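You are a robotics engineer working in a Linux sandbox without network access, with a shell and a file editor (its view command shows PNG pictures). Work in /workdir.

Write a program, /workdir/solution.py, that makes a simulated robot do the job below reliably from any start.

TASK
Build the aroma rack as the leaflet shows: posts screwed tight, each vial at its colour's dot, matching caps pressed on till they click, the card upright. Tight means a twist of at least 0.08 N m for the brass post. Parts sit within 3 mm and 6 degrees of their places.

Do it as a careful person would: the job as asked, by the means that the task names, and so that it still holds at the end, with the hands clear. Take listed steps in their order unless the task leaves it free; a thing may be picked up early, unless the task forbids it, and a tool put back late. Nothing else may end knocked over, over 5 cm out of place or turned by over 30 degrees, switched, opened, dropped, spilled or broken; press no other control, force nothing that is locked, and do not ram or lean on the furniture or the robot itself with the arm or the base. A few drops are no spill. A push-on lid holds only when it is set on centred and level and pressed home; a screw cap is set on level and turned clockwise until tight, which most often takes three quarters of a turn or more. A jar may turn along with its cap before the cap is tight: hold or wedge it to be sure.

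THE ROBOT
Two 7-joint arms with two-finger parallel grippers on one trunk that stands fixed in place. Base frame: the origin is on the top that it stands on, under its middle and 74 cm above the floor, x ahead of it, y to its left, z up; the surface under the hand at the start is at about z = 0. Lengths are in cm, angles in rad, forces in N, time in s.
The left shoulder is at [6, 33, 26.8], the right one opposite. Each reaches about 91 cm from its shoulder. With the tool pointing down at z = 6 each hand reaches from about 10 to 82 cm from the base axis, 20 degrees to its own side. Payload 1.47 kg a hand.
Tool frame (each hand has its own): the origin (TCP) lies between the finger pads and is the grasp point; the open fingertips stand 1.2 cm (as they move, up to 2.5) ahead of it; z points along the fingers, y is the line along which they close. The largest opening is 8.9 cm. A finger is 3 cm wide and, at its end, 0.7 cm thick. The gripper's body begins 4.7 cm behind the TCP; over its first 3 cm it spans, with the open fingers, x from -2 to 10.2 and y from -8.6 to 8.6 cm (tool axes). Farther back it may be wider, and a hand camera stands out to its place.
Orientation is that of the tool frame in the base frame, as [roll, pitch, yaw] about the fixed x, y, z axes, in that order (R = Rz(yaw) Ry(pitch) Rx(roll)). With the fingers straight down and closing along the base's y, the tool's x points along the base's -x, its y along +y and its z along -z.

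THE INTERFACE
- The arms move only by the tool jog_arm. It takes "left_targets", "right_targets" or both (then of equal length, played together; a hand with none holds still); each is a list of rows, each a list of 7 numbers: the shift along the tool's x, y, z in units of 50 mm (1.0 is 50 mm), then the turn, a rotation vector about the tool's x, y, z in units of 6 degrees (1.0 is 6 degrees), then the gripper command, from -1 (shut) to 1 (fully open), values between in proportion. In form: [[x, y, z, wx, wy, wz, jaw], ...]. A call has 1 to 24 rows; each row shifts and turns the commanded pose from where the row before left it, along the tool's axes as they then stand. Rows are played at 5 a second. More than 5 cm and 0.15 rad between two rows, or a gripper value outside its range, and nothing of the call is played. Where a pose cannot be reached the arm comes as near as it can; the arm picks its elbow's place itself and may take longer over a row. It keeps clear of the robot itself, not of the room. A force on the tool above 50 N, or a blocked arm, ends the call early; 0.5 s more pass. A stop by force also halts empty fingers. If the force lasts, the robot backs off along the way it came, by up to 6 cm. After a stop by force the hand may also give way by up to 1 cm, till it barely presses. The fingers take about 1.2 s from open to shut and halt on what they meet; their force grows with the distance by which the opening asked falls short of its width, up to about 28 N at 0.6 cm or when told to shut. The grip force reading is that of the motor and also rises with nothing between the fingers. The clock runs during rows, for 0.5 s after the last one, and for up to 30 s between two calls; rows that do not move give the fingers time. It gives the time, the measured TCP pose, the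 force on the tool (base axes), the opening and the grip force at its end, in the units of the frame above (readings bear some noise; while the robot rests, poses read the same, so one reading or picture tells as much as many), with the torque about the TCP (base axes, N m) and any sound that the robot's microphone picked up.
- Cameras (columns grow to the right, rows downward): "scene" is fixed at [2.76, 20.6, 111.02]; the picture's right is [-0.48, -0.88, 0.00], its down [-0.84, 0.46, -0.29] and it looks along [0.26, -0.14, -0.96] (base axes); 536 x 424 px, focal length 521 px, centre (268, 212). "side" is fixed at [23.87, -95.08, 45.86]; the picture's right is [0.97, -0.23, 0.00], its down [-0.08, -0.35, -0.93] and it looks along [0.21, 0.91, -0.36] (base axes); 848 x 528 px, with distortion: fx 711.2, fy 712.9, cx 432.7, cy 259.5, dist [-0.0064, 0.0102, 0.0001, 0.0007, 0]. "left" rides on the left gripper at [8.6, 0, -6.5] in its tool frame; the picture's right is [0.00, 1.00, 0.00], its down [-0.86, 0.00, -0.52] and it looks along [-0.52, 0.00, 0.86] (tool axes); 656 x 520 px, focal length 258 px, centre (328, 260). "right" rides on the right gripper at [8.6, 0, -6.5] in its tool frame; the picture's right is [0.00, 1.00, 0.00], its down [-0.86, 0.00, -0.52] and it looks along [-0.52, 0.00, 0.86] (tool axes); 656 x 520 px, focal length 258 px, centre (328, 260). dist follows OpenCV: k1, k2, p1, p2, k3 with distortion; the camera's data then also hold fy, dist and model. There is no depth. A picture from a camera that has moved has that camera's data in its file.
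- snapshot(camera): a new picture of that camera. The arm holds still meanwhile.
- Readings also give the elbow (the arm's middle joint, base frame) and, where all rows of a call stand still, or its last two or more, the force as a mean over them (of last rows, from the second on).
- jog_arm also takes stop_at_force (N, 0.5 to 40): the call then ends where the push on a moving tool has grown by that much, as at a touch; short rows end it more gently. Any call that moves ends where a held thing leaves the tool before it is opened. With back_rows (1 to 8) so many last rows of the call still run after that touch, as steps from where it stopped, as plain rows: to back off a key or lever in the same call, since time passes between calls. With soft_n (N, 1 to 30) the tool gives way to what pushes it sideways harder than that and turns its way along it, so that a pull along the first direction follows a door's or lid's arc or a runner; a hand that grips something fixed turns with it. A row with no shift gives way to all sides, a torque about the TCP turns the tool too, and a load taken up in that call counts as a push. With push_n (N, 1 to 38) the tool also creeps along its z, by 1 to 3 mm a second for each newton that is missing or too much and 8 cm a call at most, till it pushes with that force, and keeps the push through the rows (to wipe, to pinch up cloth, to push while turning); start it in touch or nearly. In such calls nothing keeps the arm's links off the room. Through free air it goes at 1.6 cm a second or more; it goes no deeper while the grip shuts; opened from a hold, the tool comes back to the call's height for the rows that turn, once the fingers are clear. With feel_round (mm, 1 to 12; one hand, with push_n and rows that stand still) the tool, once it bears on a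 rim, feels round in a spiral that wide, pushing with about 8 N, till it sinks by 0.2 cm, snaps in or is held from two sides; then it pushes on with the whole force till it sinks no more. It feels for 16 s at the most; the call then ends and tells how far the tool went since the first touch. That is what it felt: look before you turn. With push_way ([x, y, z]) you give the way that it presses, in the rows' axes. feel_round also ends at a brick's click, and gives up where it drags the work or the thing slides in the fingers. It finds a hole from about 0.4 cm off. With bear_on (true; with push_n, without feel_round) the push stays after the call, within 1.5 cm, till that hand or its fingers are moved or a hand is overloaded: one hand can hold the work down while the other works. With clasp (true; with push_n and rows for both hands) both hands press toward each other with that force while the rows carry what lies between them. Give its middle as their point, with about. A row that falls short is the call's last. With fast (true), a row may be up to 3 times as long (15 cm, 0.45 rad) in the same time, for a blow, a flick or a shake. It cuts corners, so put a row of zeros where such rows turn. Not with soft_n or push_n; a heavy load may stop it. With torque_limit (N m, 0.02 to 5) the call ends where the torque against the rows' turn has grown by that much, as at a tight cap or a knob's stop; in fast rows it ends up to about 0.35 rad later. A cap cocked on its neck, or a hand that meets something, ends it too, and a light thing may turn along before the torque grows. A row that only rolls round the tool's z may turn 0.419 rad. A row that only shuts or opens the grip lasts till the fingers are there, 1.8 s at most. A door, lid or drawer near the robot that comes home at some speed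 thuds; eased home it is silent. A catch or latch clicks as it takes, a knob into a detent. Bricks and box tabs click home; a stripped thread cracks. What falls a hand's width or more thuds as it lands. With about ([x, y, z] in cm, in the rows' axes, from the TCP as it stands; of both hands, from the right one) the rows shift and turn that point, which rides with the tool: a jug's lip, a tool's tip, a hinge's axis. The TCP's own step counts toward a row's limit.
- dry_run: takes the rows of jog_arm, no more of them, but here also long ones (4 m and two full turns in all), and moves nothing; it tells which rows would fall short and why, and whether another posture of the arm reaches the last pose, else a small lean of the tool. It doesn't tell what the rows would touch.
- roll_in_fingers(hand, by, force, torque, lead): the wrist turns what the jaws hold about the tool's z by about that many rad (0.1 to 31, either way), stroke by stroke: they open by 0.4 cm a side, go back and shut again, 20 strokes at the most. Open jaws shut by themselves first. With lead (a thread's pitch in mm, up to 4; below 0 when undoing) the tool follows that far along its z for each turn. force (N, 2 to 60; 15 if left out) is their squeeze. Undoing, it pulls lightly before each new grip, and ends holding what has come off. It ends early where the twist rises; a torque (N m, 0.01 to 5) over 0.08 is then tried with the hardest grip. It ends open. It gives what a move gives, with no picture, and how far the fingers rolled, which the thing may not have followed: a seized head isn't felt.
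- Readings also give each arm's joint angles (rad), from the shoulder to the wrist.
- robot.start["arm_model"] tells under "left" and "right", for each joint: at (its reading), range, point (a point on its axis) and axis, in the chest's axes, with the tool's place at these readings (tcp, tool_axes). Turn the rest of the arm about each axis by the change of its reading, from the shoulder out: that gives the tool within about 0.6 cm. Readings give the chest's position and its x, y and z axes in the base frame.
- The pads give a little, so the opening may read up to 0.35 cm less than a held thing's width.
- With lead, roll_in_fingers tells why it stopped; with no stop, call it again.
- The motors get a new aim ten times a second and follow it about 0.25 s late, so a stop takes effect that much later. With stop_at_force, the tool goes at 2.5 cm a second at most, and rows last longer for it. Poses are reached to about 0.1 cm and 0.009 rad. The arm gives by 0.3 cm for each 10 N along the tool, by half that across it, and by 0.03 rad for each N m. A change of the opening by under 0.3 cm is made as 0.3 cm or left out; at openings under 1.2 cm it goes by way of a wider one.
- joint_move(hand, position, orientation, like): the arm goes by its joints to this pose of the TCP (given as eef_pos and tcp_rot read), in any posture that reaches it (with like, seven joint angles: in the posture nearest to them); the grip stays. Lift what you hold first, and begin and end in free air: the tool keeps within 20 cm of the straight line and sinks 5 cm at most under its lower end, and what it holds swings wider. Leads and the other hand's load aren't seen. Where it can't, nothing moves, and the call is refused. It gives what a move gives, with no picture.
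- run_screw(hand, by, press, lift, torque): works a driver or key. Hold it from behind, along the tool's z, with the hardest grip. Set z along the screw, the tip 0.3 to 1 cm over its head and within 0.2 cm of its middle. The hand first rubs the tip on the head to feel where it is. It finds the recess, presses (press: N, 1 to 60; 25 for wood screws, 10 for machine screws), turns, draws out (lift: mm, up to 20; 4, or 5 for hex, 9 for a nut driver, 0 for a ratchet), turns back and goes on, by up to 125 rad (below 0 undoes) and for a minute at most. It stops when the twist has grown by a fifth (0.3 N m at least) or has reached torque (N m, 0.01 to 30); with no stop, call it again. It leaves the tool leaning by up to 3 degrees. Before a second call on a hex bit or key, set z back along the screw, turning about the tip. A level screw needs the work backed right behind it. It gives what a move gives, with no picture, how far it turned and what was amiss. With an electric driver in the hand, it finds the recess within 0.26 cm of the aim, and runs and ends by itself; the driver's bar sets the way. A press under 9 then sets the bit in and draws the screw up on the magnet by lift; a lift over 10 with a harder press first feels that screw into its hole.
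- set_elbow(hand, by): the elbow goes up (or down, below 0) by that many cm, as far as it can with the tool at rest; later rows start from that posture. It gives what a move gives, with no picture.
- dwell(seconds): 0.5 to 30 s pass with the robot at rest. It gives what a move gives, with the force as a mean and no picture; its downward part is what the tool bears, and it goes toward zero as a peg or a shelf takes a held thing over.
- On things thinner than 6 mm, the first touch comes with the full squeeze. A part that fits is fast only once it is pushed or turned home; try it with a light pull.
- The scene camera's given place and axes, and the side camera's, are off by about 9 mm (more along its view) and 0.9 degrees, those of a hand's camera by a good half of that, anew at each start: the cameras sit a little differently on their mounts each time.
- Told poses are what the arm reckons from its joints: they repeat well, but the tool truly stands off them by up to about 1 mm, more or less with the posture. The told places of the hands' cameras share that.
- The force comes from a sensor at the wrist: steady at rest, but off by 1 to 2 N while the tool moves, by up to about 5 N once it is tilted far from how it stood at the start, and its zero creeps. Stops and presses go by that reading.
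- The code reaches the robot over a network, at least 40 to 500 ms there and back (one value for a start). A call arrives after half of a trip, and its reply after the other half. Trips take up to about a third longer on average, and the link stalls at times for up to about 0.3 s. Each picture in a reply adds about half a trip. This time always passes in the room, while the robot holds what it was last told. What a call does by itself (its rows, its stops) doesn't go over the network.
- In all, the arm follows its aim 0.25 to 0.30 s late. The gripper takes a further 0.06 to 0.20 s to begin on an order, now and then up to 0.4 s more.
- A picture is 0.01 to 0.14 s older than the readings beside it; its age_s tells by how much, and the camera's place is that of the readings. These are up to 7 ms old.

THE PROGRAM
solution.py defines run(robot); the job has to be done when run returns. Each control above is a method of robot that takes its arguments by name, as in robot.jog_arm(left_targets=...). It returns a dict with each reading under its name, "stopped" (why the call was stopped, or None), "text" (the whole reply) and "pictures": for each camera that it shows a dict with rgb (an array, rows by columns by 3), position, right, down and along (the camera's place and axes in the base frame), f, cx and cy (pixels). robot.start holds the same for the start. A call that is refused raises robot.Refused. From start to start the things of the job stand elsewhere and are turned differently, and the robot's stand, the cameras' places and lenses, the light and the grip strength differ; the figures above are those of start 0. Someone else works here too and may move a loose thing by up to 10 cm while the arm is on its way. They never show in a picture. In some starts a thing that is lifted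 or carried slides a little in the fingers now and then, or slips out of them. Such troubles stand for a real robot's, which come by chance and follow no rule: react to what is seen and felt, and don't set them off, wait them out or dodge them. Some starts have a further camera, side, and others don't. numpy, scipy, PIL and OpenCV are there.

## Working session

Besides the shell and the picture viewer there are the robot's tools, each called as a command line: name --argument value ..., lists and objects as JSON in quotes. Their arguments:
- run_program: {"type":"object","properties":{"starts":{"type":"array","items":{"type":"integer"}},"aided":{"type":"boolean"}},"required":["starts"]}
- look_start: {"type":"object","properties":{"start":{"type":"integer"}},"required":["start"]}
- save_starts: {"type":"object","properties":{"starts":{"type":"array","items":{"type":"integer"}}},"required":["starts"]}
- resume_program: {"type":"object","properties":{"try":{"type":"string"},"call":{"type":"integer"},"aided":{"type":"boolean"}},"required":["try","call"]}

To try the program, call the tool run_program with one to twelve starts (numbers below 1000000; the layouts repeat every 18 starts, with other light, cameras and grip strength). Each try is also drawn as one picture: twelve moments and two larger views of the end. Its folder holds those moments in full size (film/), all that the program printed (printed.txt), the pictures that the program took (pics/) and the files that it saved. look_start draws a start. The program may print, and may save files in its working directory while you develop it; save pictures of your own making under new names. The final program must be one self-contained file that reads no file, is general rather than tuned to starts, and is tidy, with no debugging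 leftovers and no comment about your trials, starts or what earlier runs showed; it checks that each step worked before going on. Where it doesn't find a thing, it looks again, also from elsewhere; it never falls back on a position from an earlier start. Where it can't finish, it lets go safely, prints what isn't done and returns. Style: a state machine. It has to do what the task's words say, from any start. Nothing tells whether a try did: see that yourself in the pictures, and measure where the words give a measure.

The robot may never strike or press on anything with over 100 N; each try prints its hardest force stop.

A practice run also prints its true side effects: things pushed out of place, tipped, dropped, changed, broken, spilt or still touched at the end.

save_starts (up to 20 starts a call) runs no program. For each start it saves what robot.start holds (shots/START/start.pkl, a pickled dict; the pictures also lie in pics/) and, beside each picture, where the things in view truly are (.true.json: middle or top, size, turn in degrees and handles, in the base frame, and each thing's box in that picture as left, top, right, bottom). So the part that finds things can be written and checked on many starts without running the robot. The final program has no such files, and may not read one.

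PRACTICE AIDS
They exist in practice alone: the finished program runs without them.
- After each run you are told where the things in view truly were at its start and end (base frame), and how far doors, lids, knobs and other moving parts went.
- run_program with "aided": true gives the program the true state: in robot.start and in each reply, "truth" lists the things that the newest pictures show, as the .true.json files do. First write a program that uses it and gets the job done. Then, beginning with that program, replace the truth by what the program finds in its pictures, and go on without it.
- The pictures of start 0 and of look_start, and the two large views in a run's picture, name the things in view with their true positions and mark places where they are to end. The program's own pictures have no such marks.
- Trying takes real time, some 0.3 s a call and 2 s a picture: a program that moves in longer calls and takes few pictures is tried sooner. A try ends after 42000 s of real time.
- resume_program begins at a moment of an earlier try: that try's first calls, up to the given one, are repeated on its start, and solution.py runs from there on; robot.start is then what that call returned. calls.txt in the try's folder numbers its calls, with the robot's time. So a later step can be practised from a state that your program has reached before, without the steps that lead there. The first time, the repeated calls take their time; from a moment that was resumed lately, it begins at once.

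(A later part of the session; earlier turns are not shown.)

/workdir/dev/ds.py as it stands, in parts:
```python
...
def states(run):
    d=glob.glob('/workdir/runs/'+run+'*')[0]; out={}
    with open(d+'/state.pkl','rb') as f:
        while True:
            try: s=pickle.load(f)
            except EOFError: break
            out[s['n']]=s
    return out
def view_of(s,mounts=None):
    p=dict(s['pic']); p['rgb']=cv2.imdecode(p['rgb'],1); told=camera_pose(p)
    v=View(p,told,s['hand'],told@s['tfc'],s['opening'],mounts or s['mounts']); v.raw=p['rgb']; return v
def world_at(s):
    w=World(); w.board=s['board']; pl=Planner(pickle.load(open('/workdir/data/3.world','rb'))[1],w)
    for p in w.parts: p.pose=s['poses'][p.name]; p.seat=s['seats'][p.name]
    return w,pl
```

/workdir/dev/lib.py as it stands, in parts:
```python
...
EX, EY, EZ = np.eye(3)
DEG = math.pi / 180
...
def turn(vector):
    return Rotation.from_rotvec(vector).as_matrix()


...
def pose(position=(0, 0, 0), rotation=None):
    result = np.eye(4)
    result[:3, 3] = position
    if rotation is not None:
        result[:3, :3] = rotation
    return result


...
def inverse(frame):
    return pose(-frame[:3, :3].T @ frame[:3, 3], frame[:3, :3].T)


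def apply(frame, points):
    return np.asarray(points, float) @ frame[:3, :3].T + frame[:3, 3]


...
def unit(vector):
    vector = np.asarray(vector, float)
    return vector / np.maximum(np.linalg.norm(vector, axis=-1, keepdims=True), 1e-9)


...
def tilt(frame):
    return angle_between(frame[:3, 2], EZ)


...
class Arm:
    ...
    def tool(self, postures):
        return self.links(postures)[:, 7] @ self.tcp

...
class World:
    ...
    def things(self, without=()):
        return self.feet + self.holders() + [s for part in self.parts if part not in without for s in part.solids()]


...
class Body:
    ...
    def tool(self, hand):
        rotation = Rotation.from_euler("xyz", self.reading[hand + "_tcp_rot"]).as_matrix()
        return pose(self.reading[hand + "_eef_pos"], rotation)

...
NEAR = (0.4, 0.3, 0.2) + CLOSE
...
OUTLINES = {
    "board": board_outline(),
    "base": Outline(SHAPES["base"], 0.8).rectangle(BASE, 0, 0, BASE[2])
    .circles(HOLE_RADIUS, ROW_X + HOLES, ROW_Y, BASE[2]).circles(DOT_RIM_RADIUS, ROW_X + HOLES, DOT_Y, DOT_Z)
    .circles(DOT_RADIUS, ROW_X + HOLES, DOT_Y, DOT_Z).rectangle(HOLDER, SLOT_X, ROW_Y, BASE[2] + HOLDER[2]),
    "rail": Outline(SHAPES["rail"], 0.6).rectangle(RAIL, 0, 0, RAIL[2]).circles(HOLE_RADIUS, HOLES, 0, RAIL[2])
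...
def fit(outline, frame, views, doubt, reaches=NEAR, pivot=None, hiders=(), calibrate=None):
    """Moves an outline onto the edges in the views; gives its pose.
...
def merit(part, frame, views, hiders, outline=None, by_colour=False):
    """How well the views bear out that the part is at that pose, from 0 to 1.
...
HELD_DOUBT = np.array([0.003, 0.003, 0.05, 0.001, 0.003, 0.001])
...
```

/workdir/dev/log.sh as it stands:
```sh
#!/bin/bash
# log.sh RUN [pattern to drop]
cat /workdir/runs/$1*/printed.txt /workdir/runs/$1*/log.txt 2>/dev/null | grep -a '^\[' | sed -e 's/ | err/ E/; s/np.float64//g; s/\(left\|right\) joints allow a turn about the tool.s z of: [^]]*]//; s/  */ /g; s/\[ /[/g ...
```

```bash
cd /workdir/dev; ./log.sh 024_start379 | grep -B8 -A8 '^\[109 ' | cut -c1-170;  ./log.sh 024_start392 | grep -B4 -A5 '^\[131 ' | cut -c1-170; ./log.sh 024_start379 | grep -B5 -A6 '^\[678 ' | cut -c1-170
```

```text
[86 169s p26] confirm base 0.87 [0.08 -0.01 -0. ] E [0.02 -0.06 -0.6 ] tilt 0 est 0.0
[94 181s p28] confirm post 1 0.87 [0. 0. -0.] E [-0.06 -0.01 -0.1 ] tilt 90 est 89.4
[94 181s p28] PLAN post 1 [[-0.71 -0.71 -0. ] [41.32 5.19 1.69]] right 2.37 1.20 0.90 6.00 
[97 187s p29] confirm post 1 0.73 [-0.04 0.15 0.01] E [-0.09 0.14 -0.09] tilt 90 est 89.4
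[100 192s p30] confirm post 1 0.65 [0.02 -0.02 0.1 ] E [-0.08 0.13 -0.04] tilt 90 est 90.3
[101 194s p30] grip 1.61 28.00 [0.22 -0.59 -0.37] 
[102 194s p31] in hand 0.63 [-0.01 -0.04 0. ] [-0.03 0.04 -0.08] 1.61 E [-0.1 0.14 -0.02] tilt 90 est 90.2 true in hand [0.44 -0.03 2.28]
[105 198s p32] in hand 0.72 [-0.02 -0. -0.03] [-0. -0.04 -0.01] 1.61 E [-0.11 0.11 -0.03] tilt 90 est 90.2 true in hand [0.39 -0.03 2.26]
[109 204s p33] in hand 0.75 [0.01 -0. -0.24] [-0.01 14.03 -0.02] 1.61 E [0.07 0.02 -0.44] tilt 95 est 105.1 true in hand [0.44 -0.01 2.31]
[111 209s p33] lowered ((0.0), (0.0)) [0.02 -0.01 -0.01] [0.9 -1.3 -0.1] 
[114 212s p34] confirm post 1 0.85 [-0.27 0. -0. ] E [-0.11 -0.11 -0. ] tilt 90 est 89.8
[120 221s p36] confirm post 1 0.81 [-0. 0. 0.] E [-0.05 -0.06 0.07] tilt 90 est 90.9
[120 221s p36] PLAN post 1 [[-0. -0. 1. ] [41.17 -6.81 0.9 ]] left 0.93 0.00 0.36 6.00 
[126 234s p37] confirm post 1 0.85 [0.16 -0. -0.03] E [0.1 -0.04 0.06] tilt 90 est 90.5
[129 239s p38] confirm post 1 0.79 [-0. 0.01 -0.02] E [0.1 -0.04 0.05] tilt 90 est 90.3
[130 241s p38] grip 1.61 28.00 [0.13 -0.37 0.48] 
[131 241s p39] in hand 0.68 [0.01 -0.01 -0. ] [0.05 0.04 0.09] 1.61 E [0.1 -0.02 0.06] tilt 90 est 90.3 true in hand [0.51 0.09 2.35]
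[122 247s p36] grip 1.56 28.20 [0.22 0.44 0.48] 
[123 247s p37] in hand 0.34 [0.04 -0.01 -0.01] [0.02 0.04 0.04] 1.56 E [0.05 0.19 0.25] tilt 90 est 89.0 true in hand [0.35 -0.02 2.63]
[126 252s p38] in hand 0.64 [0.03 -0. 0.08] [0. -0.1 0.02] 1.56 E [0.06 0.14 0.15] tilt 90 est 89.1 true in hand [0.4 -0.06 2.64]
[127 252s p38] REFUSED right from [0.82 0.03 -0.13 2.23 -0.35 1.18 -0.69] like [1.46 0.83 -0.83 1.6 -0.14 1.84 2.37] at [40.31 -12.79 16.19] other [1.58 0.19 -1.66 0.69 -
[131 259s p39] in hand 0.75 [0.2 -0. 0.16] [0.01 3.87 0.02] 1.56 E [0.11 0.11 0.38] tilt 4 est 4.6 true in hand [0.38 0.02 2.71]
[133 267s p39] lowered ((0.0), (0.0)) [0.04 0.03 0.29] [-0.1 0.9 0.9] 
[136 271s p40] confirm post 1 0.79 [0. -0.16 -0. ] E [0.04 -0.03 0. ] tilt 0 est 0.0
[136 271s p40] PLAN post 1 seat right 0.54 0.00 0.27 11.88 
[140 280s p41] confirm post 1 0.85 [-0.01 -0.06 -0. ] E [0.03 -0.1 0. ] tilt 0 est 0.1
[143 289s p42] confirm post 1 0.80 [-0.02 0. 0. ] E [0.01 -0.1 0. ] tilt 0 est 0.1
[666 1394s p185] confirm yellow cap 0.90 [-0.1 0.08 -0. ] E [-0.05 0.01 0.07] tilt 0 est 1.0
[669 1403s p186] confirm yellow cap 0.85 [0.03 0.01 0. ] E [-0.02 0.01 0.07] tilt 0 est 1.0
[671 1406s p186] grip 2.65 27.50 [-0.28 -0.84 0.35] 
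[672 1406s p187] in hand 0.70 [-0.03 -0.08 0. ] [-0. -0.03 -0. ] 2.65 E [-0.01 0.05 0.1 ] tilt 0 est 1.2 true in hand [0.07 0.05 1.91]
[675 1410s p188] in hand 0.74 [0. -0. 0.01] [0. -0.01 -0. ] 2.65 E [-0.1 0.01 0.06] tilt 0 est 1.3 true in hand [0.04 -0.02 1.93]
[678 1416s p189] in hand 0.71 [0.13 -0. -0.11] [0. 5.93 -0. ] 2.65 E [0.04 0.04 0.09] tilt 1 est 6.0 true in hand [0.02 -0.03 1.84]
[678 1416s p189] confirm base 0.67 [-0.1 -0.04 0. ] E [0.03 -0.08 -0.56] tilt 0 est 0.2
[678 1416s p189] vial top 0.70 [0.01 0.11 0. ] E [-0.02 0. -0.02] tilt 0 est 0.2
[680 1419s p190] in hand 0.72 [-0. -0. -0.] [0. -0. -0.] 2.65 E [0.03 -0.02 0.12] tilt 5 est 0.3 true in hand [0.08 0. 1.87]
[680 1419s p190] confirm base 0.54 [0.01 -0.01 0. ] E [0.04 -0.08 -0.56] tilt 0 est 0.2
[680 1419s p190] vial top 0.72 [-0.03 0.11 0. ] E [-0.04 -0. -0.02] tilt 0 est 0.2
[682 1424s p190] lowered ((0.0), (0.0)) [-0.03 0.09 0.32] [-0.7 -1.1 1.9] 
[687 1433s p190] press 24 [0.13 0.53 -0.24] [-0.9 -1. 3.1] | heard: snap 
[689 1434s p191] confirm base 0.58 [-0.05 0.12 0. ] E [-0.01 0.03 -0.56] tilt 0 est 0.2
```

```bash
cd /workdir/dev; cat > t30.py <<'E'
from ds import *
for run,n in (('024_start379',33),('024_start379',91),('024_start379',189),('024_start392',39),('021_start362',65),('024_start383',147),('021_start368',141)):
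    S=states(run); s=S[n]; w,pl=world_at(s); view=view_of(s); part=[p for p in w.parts if p.name==s['load'][0]][0]; in_hand=s['load'][1]; hiders=w.things([part])
    across = view.tool[:3, 1]; along = unit(np.cross(EZ, across))
    pinch = pose(apply(view.tool, 1.5 * EZ), np.column_stack([along, across, np.cross(along, across)]))
    def fitted(slide, swing, leeway):
        start = pinch @ pose(slide * EZ, turn(swing * EY)) @ inverse(pinch) @ view.tool @ in_hand
        frame = fit(OUTLINES[part.kind], start, [view], leeway, NEAR, pinch, hiders)
        return merit(part, frame, [view], hiders), frame
    print(run,n,part.name,'plain %.2f'%fitted(0,0,HELD_DOUBT)[0])
    L=np.array([0.03,0.003,0.15,0.001,0.002,0.001]); o=''
    for sw in (-20,-14,-8,-4,0,4,8,14,20):
        b=max([fitted(sl,sw*DEG,L) for sl in (0,0.35,0.8)],key=lambda x:x[0]); o+=' %d:%.2f(%.1f)'%(sw,b[0],tilt(b[1])/DEG)
    print(o)
E
python t30.py
```

```text
024_start379 33 post 1 plain 0.47
 -20:0.25(71.1) -14:0.33(77.1) -8:0.34(83.1) -4:0.45(87.1) 0:0.50(91.1) 4:0.58(95.1) 8:0.49(99.1) 14:0.76(105.1) 20:0.73(111.1)
024_start379 91 red vial plain 0.36
 -20:0.43(20.3) -14:0.48(14.3) -8:0.54(8.3) -4:0.68(4.3) 0:0.69(0.4) 4:0.57(3.7) 8:0.48(7.7) 14:0.45(13.7) 20:0.41(19.7)
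024_start379 189 yellow cap plain 0.53
 -20:0.27(19.9) -14:0.29(13.9) -8:0.38(7.9) -4:0.37(3.9) 0:0.53(0.4) 4:0.60(4.1) 8:0.64(8.0) 14:0.17(14.1) 20:0.10(20.1)
024_start392 39 post 1 plain 0.52
 -20:0.28(19.3) -14:0.33(13.3) -8:0.34(7.3) -4:0.38(3.3) 0:0.54(0.8) 4:0.75(4.7) 8:0.64(8.6) 14:0.40(14.6) 20:0.27(20.7)
021_start362 65 post 2 plain 0.47
 -20:0.29(110.5) -14:0.32(104.5) -8:0.31(98.5) -4:0.41(94.5) 0:0.47(90.4) 4:0.59(86.4) 8:0.54(82.4) 14:0.63(76.5) 20:0.67(70.5)
024_start383 147 black cap plain 0.58
 -20:0.40(20.2) -14:0.55(14.2) -8:0.58(8.2) -4:0.63(4.2) 0:0.63(0.4) 4:0.64(3.8) 8:0.68(7.8) 14:0.37(13.8) 20:0.30(19.8)
021_start368 141 purple cap plain 0.77
 -20:0.45(20.1) -14:0.65(14.1) -8:0.64(8.1) -4:0.72(4.1) 0:0.84(0.5) 4:0.63(3.9) 8:0.63(7.9) 14:0.41(13.9) 20:0.33(19.9)
```

```bash
cd /workdir/dev; cat last.py end.py; python - <<'E'
from ds import *
S=states('024_start394'); print([ (t['name'],t['centre'],t['tilt']) for t in S[81]['truth'] if 'rail' in t['name']]); print(S[81]['truth'][0].keys())
cv2.imwrite('/workdir/v/a.png',np.hstack([view_of(S[n]).raw[:,:,::-1] for n in (81,82)]))
E
./log.sh 024_start379 | grep -A60 'black vial has slipped' | grep -v 'confirm base' | cut -c1-150 | head -50
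```

```text
import cv2,glob,numpy as np,sys
d=glob.glob('/workdir/runs/'+sys.argv[1]+'*')[0]
f=sorted(glob.glob(d+'/pics/*.png'),key=lambda x:int(x.split('/')[-1].split('_')[0])); f=[x for x in f if not x.split('/')[-1].startswith('000')]
idx=[int(a) for a in sys.argv[2:]]
ims=[cv2.imread(f[i-1 if i>0 else i]) for i in idx]
for im,i in zip(ims,idx): cv2.putText(im,str(i),(5,20),0,0.7,(0,0,255),2)
n=2 if len(ims) in (2,4) else 3 if len(ims)>1 else 1
while len(ims)%n: ims.append(ims[0]*0)
cv2.imwrite('/workdir/v/a.png',np.vstack([np.hstack(ims[i:i+n]) for i in range(0,len(ims),n)]))
import cv2,sys,glob
im=cv2.imread(glob.glob('/workdir/runs/'+sys.argv[1]+'*')[0]+'/film.png'); cv2.imwrite('/workdir/v/b.png',im[600:])
[('holed rail', [32.9, 11.9, 3.6], 0)]
dict_keys(['name', 'centre', 'size', 'yaw', 'tilt', 'foot_top_z'])
[439 975s p123] TROUBLE put_back the black vial has slipped out of the fingers 
[445 984s p125] detect black vial 0.38 [33.5 24.28 2.91] E [1.04 1.33 0.23] tilt 90 est 96.9
[448 995s p126] detect black vial 0.43 [16.79 21.59 1.86] E [-6.06 -0.43 -0.04] tilt 90 est 87.7
[454 1012s p128] confirm black vial 0.47 [0. 0.05 -0.04] E [-6.07 -0.2 0.02] tilt 90 est 87.1
[454 1012s p128] PLAN black vial [[0.71 0.71 0. ] [34.03 11.77 2.11]] right 3.32 2.10 0.44 6.00 
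[457 1018s p129] confirm black vial 0.31 [-0.03 0.28 -0.02] E [-6.09 -0.08 0.02] tilt 90 est 86.9
[460 1024s p130] confirm black vial 0.27 [0.03 0.31 -0.05] E [-6.07 0.05 0.03] tilt 90 est 86.1
[462 1027s p130] grip 0.00 18.30 [-0.31 -1.23 0.47] 
[462 1027s p130] TROUBLE take the black vial is not between the fingers 
[470 1040s p132] confirm black vial 0.42 [0.05 0.2 -0.01] E [-6.03 0.22 0. ] tilt 90 est 88.8
[476 1048s p134] confirm black vial 0.41 [0.01 0.05 -0. ] E [-6. 0.25 0.03] tilt 90 est 89.0
[476 1048s p134] PLAN black vial [[0.71 -0.71 0. ] [34.05 18.67 2.11]] left 4.74 3.00 1.45 6.00 
[482 1068s p135] confirm black vial 0.26 [-0.02 0.06 -0.01] E [-6.01 0.36 0.03] tilt 90 est 88.9
[485 1073s p136] confirm black vial 0.26 [-0.01 -0.07 -0.03] E [-6.02 0.3 0.03] tilt 90 est 88.5
[487 1076s p136] grip 0.00 22.90 [0.46 -0.29 0.72] 
[487 1076s p136] TROUBLE take the black vial is not between the fingers 
[497 1095s p138] confirm black vial 0.43 [0.02 0. 0. ] E [-5.94 0.35 0.02] tilt 90 est 89.8
[503 1102s p140] confirm black vial 0.42 [-0. 0.02 -0.01] E [-5.97 0.39 -0.02] tilt 90 est 90.1
[503 1102s p140] PLAN black vial [[0.71 -0.71 0. ] [34.04 18.7 2.11]] left 4.17 2.40 0.99 6.00 
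[509 1117s p141] confirm black vial 0.30 [-0.06 -0.17 -0.01] E [-6. 0.38 -0.03] tilt 90 est 90.1
[512 1123s p142] confirm black vial 0.33 [0. 0.05 -0.01] E [-6.01 0.4 -0.04] tilt 90 est 90.1
[513 1125s p142] grip 0.00 20.00 [0.4 -0.05 0.55] 
[513 1125s p142] TROUBLE take the black vial is not between the fingers 
[523 1143s p144] confirm black vial 0.42 [0.06 0.19 -0.01] E [-5.93 0.61 0.03] tilt 90 est 89.7
[529 1150s p146] confirm black vial 0.41 [-0.01 -0.05 -0.01] E [-5.98 0.34 -0.01] tilt 90 est 89.8
[529 1150s p146] PLAN black vial [[1. 0. 0. ] [32.62 15.32 2.11]] right 4.93 2.40 1.19 6.00 
[532 1161s p147] confirm black vial 0.51 [0.1 -0.01 -0. ] E [-5.86 0.4 -0.01] tilt 90 est 89.8
[536 1168s p148] grip 0.00 22.80 [-0.14 -1.87 0.66] 
[536 1168s p148] TROUBLE take the black vial is not between the fingers 
[545 1181s p150] confirm black vial 0.64 [-0. -0. -0.] E [0.03 -0.1 -0.01] tilt 90 est 88.1
[551 1191s p152] confirm black vial 0.69 [0. -0. 0.] E [0.04 0.01 0.06] tilt 90 est 90.6
[551 1191s p152] PLAN black vial [[0. 1. 0. ] [37.45 10.36 2.11]] left 4.88 2.40 1.21 6.00 
[557 1207s p153] confirm black vial 0.80 [0. -0.12 0. ] E [0.04 -0.05 0.06] tilt 90 est 90.7
[561 1214s p154] grip 2.37 28.00 [0.67 -0.15 0.68] 
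[562 1214s p155] in hand 0.16 [0.03 -0.01 -0. ] [-0. 0.12 0.02] 2.37 E [0.03 -0.05 0.07] tilt 90 est 90.6 true in hand [-3.33 -0.06 1.54]
[565 1218s p156] in hand 0.19 [-0. -0. 0.03] [-0. 0.02 0. ] 2.37 E [0.01 -0.02 0.07] tilt 90 est 90.7 true in hand [-3.32 -0.04 1.57]
[568 1222s p157] in hand 0.19 [0. 0. 0.01] [-0. 0.01 -0. ] 2.37 E [0.08 -0.02 0.12] tilt 89 est 90.0 true in hand [-3.26 0.13 1.6 ]
[570 1227s p157] lowered ((0.0), (0.0)) [-0. -0.02 0.07] [0.7 -0.1 1.5] 
[573 1230s p158] confirm black vial 0.77 [-0.03 0.01 0. ] E [0.04 0.02 0.01] tilt 90 est 90.0
[579 1241s p160] confirm black vial 0.72 [-0. 0. 0.] E [0.04 -0.1 0.11] tilt 90 est 90.5
[579 1241s p160] PLAN black vial [[0. -0. 1. ] [37.55 13.32 0.9 ]] left 1.92 0.00 0.39 6.00 
[582 1252s p161] confirm black vial 0.73 [0.04 0.06 -0.04] E [0.05 -0.04 0.11] tilt 90 est 90.0
[585 1258s p162] confirm black vial 0.73 [0.02 0.01 -0.03] E [0.06 -0.03 0.09] tilt 90 est 89.8
[586 1260s p162] grip 2.37 28.00 [0.78 -0.35 0.29] 
[587 1260s p163] in hand 0.64 [0.06 -0. -0.06] [-0.01 -0.27 -0.03] 2.37 E [0.05 -0.03 0.15] tilt 90 est 90.1 true in hand [-0.67 -0.06 2.49]
[590 1264s p164] in hand 0.73 [0.02 -0. 0.04] [0. 0.05 0.01] 2.37 E [0.12 -0.04 0.11] tilt 90 est 90.1 true in hand [-0.67 -0.12 2.51]
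[594 1270s p165] in hand 0.75 [-0.12 0. 0.07] [-0.01 0.13 -0.03] 2.37 E [0.03 0.01 0.18] tilt 0 est 0.1 true in hand [-0.86 -0.07 2.61]
[596 1275s p165] lowered ((0.0), (0.0)) [-0.03 0.05 0.14] [0.1 0.2 1.2] 
[599 1278s p166] confirm black vial 0.56 [-0.07 0.16 -0. ] E [0.08 -0.03 -0.05] tilt 0 est 0.1
[599 1278s p166] PLAN black vial seat left 1.56 0.00 0.27 6.00 
```

View /workdir/v/a.png

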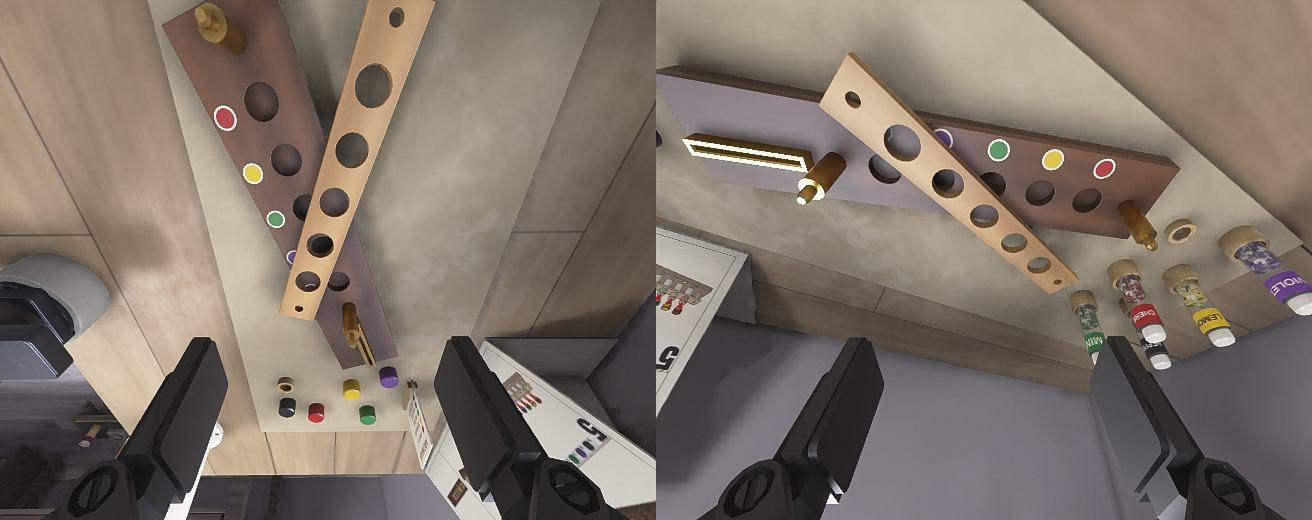

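```bash
cd /workdir; wc -l src/*.py; ls dev; cat src/a_head.py src/c_world.py
```

```text
   121 src/a_head.py
   127 src/b_arm.py
   211 src/c_world.py
   176 src/d_plan.py
   134 src/e_body.py
   234 src/f_see.py
   339 src/g_find.py
   209 src/h_eyes.py
   238 src/i_grip.py
   180 src/j_hands.py
   133 src/k_fit.py
   217 src/z_job.py
  2319 total
__pycache__
build.sh
ds.py
ed.py
end.py
geo.py
grips.py
last.py
lib.py
log.sh
mk.py
note.py
p2.py
p3.py
p4.py
p5.py
p6.py
p7.py
p8.py
probe.py
slides.py
sol_021.py
t1.py
t10.py
t11.py
t12.py
t13.py
t14.py
t15.py
t16.py
t17.py
t18.py
t19.py
t2.py
t20.py
t21.py
t22.py
t23.py
t24.py
t25.py
t26.py
t27.py
t28.py
t29.py
t3.py
t30.py
t4.py
t5.py
t6.py
t7.py
t8.py
t9.py
tail.py
viz.py
"""Builds the aroma rack: base, posts, rail, vials, caps and card, in the leaflet's order.

Lengths are in cm, angles in rad, forces in N.  A pose is a 4 x 4 matrix in the base frame.
"""
import itertools
import math
from collections import Counter, namedtuple

import cv2
import numpy as np
from scipy.optimize import linear_sum_assignment
from scipy.spatial.transform import Rotation

HANDS = ("left", "right")
OTHER = {"left": "right", "right": "left"}
EX, EY, EZ = np.eye(3)
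DEG = math.pi / 180


# ---------------------------------------------------------------------------------------------
# Geometry
# ---------------------------------------------------------------------------------------------

def turn(vector):
    return Rotation.from_rotvec(vector).as_matrix()


def turn_vector(matrix):
    return Rotation.from_matrix(matrix).as_rotvec()


def pose(position=(0, 0, 0), rotation=None):
    result = np.eye(4)
    result[:3, 3] = position
    if rotation is not None:
        result[:3, :3] = rotation
    return result


def flat_pose(x, y, z, yaw=0.0):
    return pose((x, y, z), turn(EZ * yaw))


def inverse(frame):
    return pose(-frame[:3, :3].T @ frame[:3, 3], frame[:3, :3].T)


def apply(frame, points):
    return np.asarray(points, float) @ frame[:3, :3].T + frame[:3, 3]


def shifted(frame, shift):
    result = np.array(frame)
    result[..., :3, 3] += shift
    return result


def twist(step):
    """The pose of a small step given as shift and rotation vector."""
    return pose(step[:3], turn(step[3:]))


def unit(vector):
    vector = np.asarray(vector, float)
    return vector / np.maximum(np.linalg.norm(vector, axis=-1, keepdims=True), 1e-9)


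def length(vector):
    return float(np.linalg.norm(vector))


def wrap(angle):
    return (angle + math.pi) % (2 * math.pi) - math.pi


def heading(vector):
    return math.atan2(vector[1], vector[0])


def level(angle):
    return np.array([math.cos(angle), math.sin(angle), 0.0])


def angle_between(a, b):
    return math.acos(np.clip(unit(a) @ unit(b), -1, 1))


def align(a, b):
    """The shortest rotation that takes direction a to direction b."""
    axis = np.cross(a, b)
    if length(axis) < 1e-9:
        axis = np.cross(a, EX if abs(unit(a)[0]) < 0.9 else EY)
    return turn(unit(axis) * angle_between(a, b))


def axis_pose(position, axis):
    return pose(position, align(EZ, axis))


def tilt(frame):
    return angle_between(frame[:3, 2], EZ)


def is_lying(frame):
    return abs(frame[2, 2]) < 0.7


def tool_down(yaw, pitch=0.0, roll=0.0):
    """Fingers down, camera toward yaw; pitch > 0 lowers the camera, roll leans over a finger."""
    return turn(EZ * yaw) @ np.diag([1.0, -1.0, -1.0]) @ turn(-EY * pitch) @ turn(EX * roll)


def gap(a, b):
    """Distance and angle between two poses."""
    return length(a[:3, 3] - b[:3, 3]), length(turn_vector(a[:3, :3].T @ b[:3, :3]))


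def between(a, b, share):
    step = turn_vector(a[:3, :3].T @ b[:3, :3]) * share
    return pose(a[:3, 3] + (b[:3, 3] - a[:3, 3]) * share, a[:3, :3] @ turn(step))


# ---------------------------------------------------------------------------------------------
# The kit, the work board and the room
# ---------------------------------------------------------------------------------------------
# A part's frame has its origin in the middle of its foot and z up; x runs along the base (toward
# the card slot), the rail and the card.

BOARD = np.array([32.0, 80.0, 0.9])
BOARD_TOP = BOARD[2]
BOARD_CUPS = [(-2.5, 25), (-5.5, 32), (4.5, 25), (-12.5, 32), (1.5, 32)]
BOARD_RINGS = [(-10.4, 25), (-10.4, -25)]
BOARD_CARD_STAND = (9.5, -28)
CUP_RADIUS, CUP_HEIGHT, RING_RADIUS, RING_HEIGHT = 1.72, 2.2, 1.33, 1.0
CARD_STAND = np.array([1.5, 6.0, 1.2])

BASE = np.array([38.0, 7.8, 2.2])
RAIL = np.array([28.0, 4.0, 0.9])
CARD = np.array([7.0, 0.3, 9.0])
HOLES = 4.4 * np.arange(-2, 3)
HOLE_RADIUS, PIN_HOLE_RADIUS, PIN_HOLE_X = 1.275, 0.42, 12.6
ROW_X, ROW_Y, DOT_Y, DOT_Z = -4.0, 0.3, -2.81, 2.265
DOT_RADIUS, DOT_RIM_RADIUS, POCKET_DEPTH = 0.65, 0.87, 1.0
STUD_RADIUS, STUD_HEIGHT = 0.3, 1.0
SLOT_X, HOLDER, SLOT = 14.38, np.array([7.96, 1.18, 1.18]), np.array([7.3, 0.34])
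POST_RADIUS, POST_SHOULDER, PIN_RADIUS, PIN_TOP, POST_LENGTH = 0.79, 4.2, 0.385, 5.2, 5.6
VIAL_RADIUS, BAND, STOPPER_RADIUS, STOPPER, VIAL_LENGTH = 1.21, (6.28, 8.48), 0.96, (8.65, 9.6), 9.7
CAP_RADIUS, CAP_RIM, CAP_HEIGHT, CAP_SEAT = 1.33, 1.74, 1.85, 8.58
HEIGHTS = {"base": BASE[2], "rail": RAIL[2], "card": CARD[2], "post": POST_LENGTH, "vial": VIAL_LENGTH,
           "cap": CAP_HEIGHT}
COLOURS = ("red", "yellow", "green", "purple", "black")


class Solid:
    """A box, or a cylinder about its z, given by its middle's pose and its half sizes."""

    def __init__(self, frame, half, is_round=False):
        self.frame, self.half, self.is_round = frame, np.array(half, float), is_round
        self.extent = np.abs(frame[:3, :3]) @ self.half

    def moved(self, frame):
        return Solid(frame @ self.frame, self.half, self.is_round)

    def distance(self, points):
        local = (points - self.frame[:3, 3]) @ self.frame[:3, :3]
        if self.is_round:
            beyond = np.stack([np.hypot(local[..., 0], local[..., 1]), np.abs(local[..., 2])], -1)
            beyond -= self.half[1:]
        else:
            beyond = np.abs(local) - self.half
        return np.linalg.norm(np.maximum(beyond, 0), axis=-1) + np.minimum(beyond.max(-1), 0)

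    def hides(self, points, eye, slack=0.04):
        """Which of the points lie behind the solid as seen from the eye."""
        start = (points - self.frame[:3, 3]) @ self.frame[:3, :3]
        way = (eye - self.frame[:3, 3]) @ self.frame[:3, :3] - start + 1e-9
        half = self.half - slack
        a, b = (-half - start) / way, (half - start) / way
        enter, leave = np.minimum(a, b), np.maximum(a, b)
        if self.is_round:
            square = (way[:, :2] ** 2).sum(1)
            nearest = -(start * way)[:, :2].sum(1) / square
            chord = (half[0] ** 2 - (start[:, :2] ** 2).sum(1)) / square + nearest ** 2
            chord = np.sign(chord) * np.sqrt(np.abs(chord))
            enter[:, 0], leave[:, 0] = nearest - chord, nearest + chord
        return np.maximum(enter.max(1), 0) < np.minimum(leave.min(1), 1)


def box(size, x=0.0, y=0.0, z=0.0):
    return Solid(pose((x, y, z + size[2] / 2)), np.array(size) / 2)


def cylinder(radius, height, x=0.0, y=0.0, z=0.0):
    return Solid(pose((x, y, z + height / 2)), (radius, radius, height / 2), True)


def clearance(solids, spheres, limit=6.0):
    """The least gap between the solids and each set of spheres, at most the limit."""
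    points, radii = spheres[..., :3].reshape(-1, 3), spheres[..., 3].ravel()
    gaps = np.full(len(points), limit)
    pad = radii + limit
    low, high = points.min(0) - pad.max(), points.max(0) + pad.max()
    for solid in solids:
        middle = solid.frame[:3, 3]
        if (middle + solid.extent < low).any() or (middle - solid.extent > high).any():
            continue
        near = np.flatnonzero(points[:, 2] - pad < middle[2] + solid.extent[2])
        for axis in (1, 0):
            near = near[np.abs(points[near, axis] - middle[axis]) < pad[near] + solid.extent[axis]]
        gaps[near] = np.minimum(gaps[near], solid.distance(points[near]) - radii[near])
    return gaps.reshape(spheres.shape[:-1]).min(-1)


def place_spheres(frames, spheres):
    """The spheres as they stand in each of the frames."""
    centres = np.swapaxes(frames[..., :3, :3] @ spheres[:, :3].T, -1, -2) + frames[..., None, :3, 3]
    return np.concatenate([centres, np.broadcast_to(spheres[:, 3:], centres.shape[:-1] + (1,))], -1)


def sphere_grid(xs, ys, zs, radius):
    return np.array([point + (radius,) for point in itertools.product(xs, ys, zs)], float)


SHAPES = {
    "base": [box(BASE), box(HOLDER, SLOT_X, ROW_Y, BASE[2])] + [
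        cylinder(STUD_RADIUS, STUD_HEIGHT, ROW_X + x, ROW_Y, BASE[2]) for x in (-PIN_HOLE_X, PIN_HOLE_X)],
    "rail": [box(RAIL)],
    "card": [box(CARD)],
    "post": [cylinder(POST_RADIUS, POST_SHOULDER), cylinder(PIN_RADIUS, POST_LENGTH)],
    "vial": [cylinder(VIAL_RADIUS, BAND[1]), cylinder(STOPPER_RADIUS, STOPPER[1])],
    "cap": [cylinder(CAP_RADIUS, CAP_RIM)]}
COVERS = {
    "base": sphere_grid(np.linspace(-18.5, 18.5, 32), (-3.4, 0, 3.4), (0.6, 1.6), 0.6),
    "rail": sphere_grid(np.linspace(-13.6, 13.6, 30), (-1.55, 1.55), (0.45,), 0.45),
    "card": sphere_grid(np.linspace(-3.3, 3.3, 7), (0,), np.linspace(0.2, 8.8, 6), 0.2),
    "post": sphere_grid((0,), (0,), np.linspace(0.8, 4.8, 6), POST_RADIUS),
    "vial": sphere_grid((0,), (0,), np.linspace(1.2, 8.5, 8), VIAL_RADIUS),
    "cap": np.array([tuple(0.45 * level(a))[:2] + (0.92, 0.92) for a in np.arange(6) * 60 * DEG])}
MAST = [cylinder(5.2, 5.5), cylinder(4.2, 10), box((20, 6.4, 3.8), -2.5, 0, 9.4),
        Solid(axis_pose((-8.4, 0, 40), (-13.8, 0, 56)), (2.5, 2.5, 30), True),
        box((24, 22, 40), -12, 0, 68)]


class Part:
    """One part of the kit; pose is None while its place is unknown."""

    def __init__(self, kind, colour=None, number=None):
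        self.kind, self.colour, self.pose = kind, colour, None
        self.name = " ".join(str(word) for word in (colour, kind, number) if word)
        self.last = self.seat = None
        self.done = self.doubted = False

    def solids(self):
        return [] if self.pose is None else [solid.moved(self.pose) for solid in SHAPES[self.kind]]


class World:
    """What is known about the places of the parts, the board and the room around it."""

    def __init__(self):
        self.board, self.least_y, self.frame, self.feet = None, -13.0, list(MAST), []
        self.base, self.rail, self.card = Part("base"), Part("rail"), Part("card")
        self.posts = [Part("post", number=number) for number in (1, 2)]
        self.vials = [Part("vial", colour) for colour in COLOURS]
        self.caps = [Part("cap", colour) for colour in COLOURS]
        self.parts = [self.base, *self.posts, self.rail, *self.vials, *self.caps, self.card]
        self.dots = None

    def set_base(self, frame):
        """Places the base and every part that is seated on it."""
        self.base.pose = frame
        for part in self.parts:
            if part.seat is not None:
                part.pose = None if frame is None else frame @ part.seat

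    def place(self, part, frame):
        if part is self.base:
            self.set_base(frame)
        part.pose, part.doubted = frame, False

    def free_seats(self, part):
        """Where the part may go, as poses on the base."""
        if part.kind == "post":
            seats = [flat_pose(ROW_X + x, ROW_Y, BASE[2]) for x in (-PIN_HOLE_X, PIN_HOLE_X)]
            return [seat for seat in seats if not any(np.array_equal(post.seat, seat) for post in self.posts)]
        if part.kind == "rail":
            return [flat_pose(ROW_X, ROW_Y, BASE[2] + POST_SHOULDER)]
        if part.kind == "card":
            return [flat_pose(SLOT_X, ROW_Y, BASE[2])]
        height = BASE[2] - POCKET_DEPTH + (CAP_SEAT if part.kind == "cap" else 0)
        return [flat_pose(ROW_X + HOLES[self.dots.index(part.colour)], ROW_Y, height)]

    def seat_under(self, part):
        """The free seat in which the part stands already, if there is one."""
        for seat in self.free_seats(part):
            off = inverse(self.base.pose @ seat) @ part.pose
            if length(off[:2, 3]) < 0.35 and off[2, 3] < 0.7 and tilt(off) < 7 * DEG:
                return seat
        return None

    def on_board(self, points, inset=0.0):
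        local = apply(inverse(self.board), points)
        return (np.abs(local[..., :2]) < BOARD[:2] / 2 - inset).all(-1)

    def floor(self, points):
        """The height of what bears a thing at these places: the board or the table."""
        return np.where(self.on_board(points), BOARD_TOP, 0.0)

    def ground(self):
        table = [box((400, 400, 20), z=-20)]
        return table + ([box((44, 100, 12), 32, -3)] if self.board is None else [box(BOARD).moved(self.board)])

    def holders(self):
        if self.board is None:
            return []
        solids = [cylinder(CUP_RADIUS, CUP_HEIGHT, x, y, BOARD_TOP) for x, y in BOARD_CUPS]
        solids += [cylinder(RING_RADIUS, RING_HEIGHT, x, y, BOARD_TOP) for x, y in BOARD_RINGS]
        solids.append(box(CARD_STAND, *BOARD_CARD_STAND, BOARD_TOP))
        return [solid.moved(self.board) for solid in solids]

    def room(self):
        """Walls, sill and leaflet around the board, or around all its likely places while unseen."""
        slope = turn(EY * math.atan2(14.6, 26.5))
        leaflet = Solid(pose(np.array([24.7, -38.5, 13.25]) + slope @ (4, 0, 0), slope), (4.2, 22, 15.6))
        solids = [box((200, 20, 200), 0, 72), box((20, 300, 200), 49), box((12, 150, 6), 39, -49, 30),
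                  leaflet, box((16, 44, 12), 32, -38.5)]
        boards = [flat_pose(29, y, 0) for y in (self.least_y, 9)] if self.board is None else [self.board]
        return [solid.moved(board) for board in boards for solid in solids]

    def things(self, without=()):
        return self.feet + self.holders() + [s for part in self.parts if part not in without for s in part.solids()]
```

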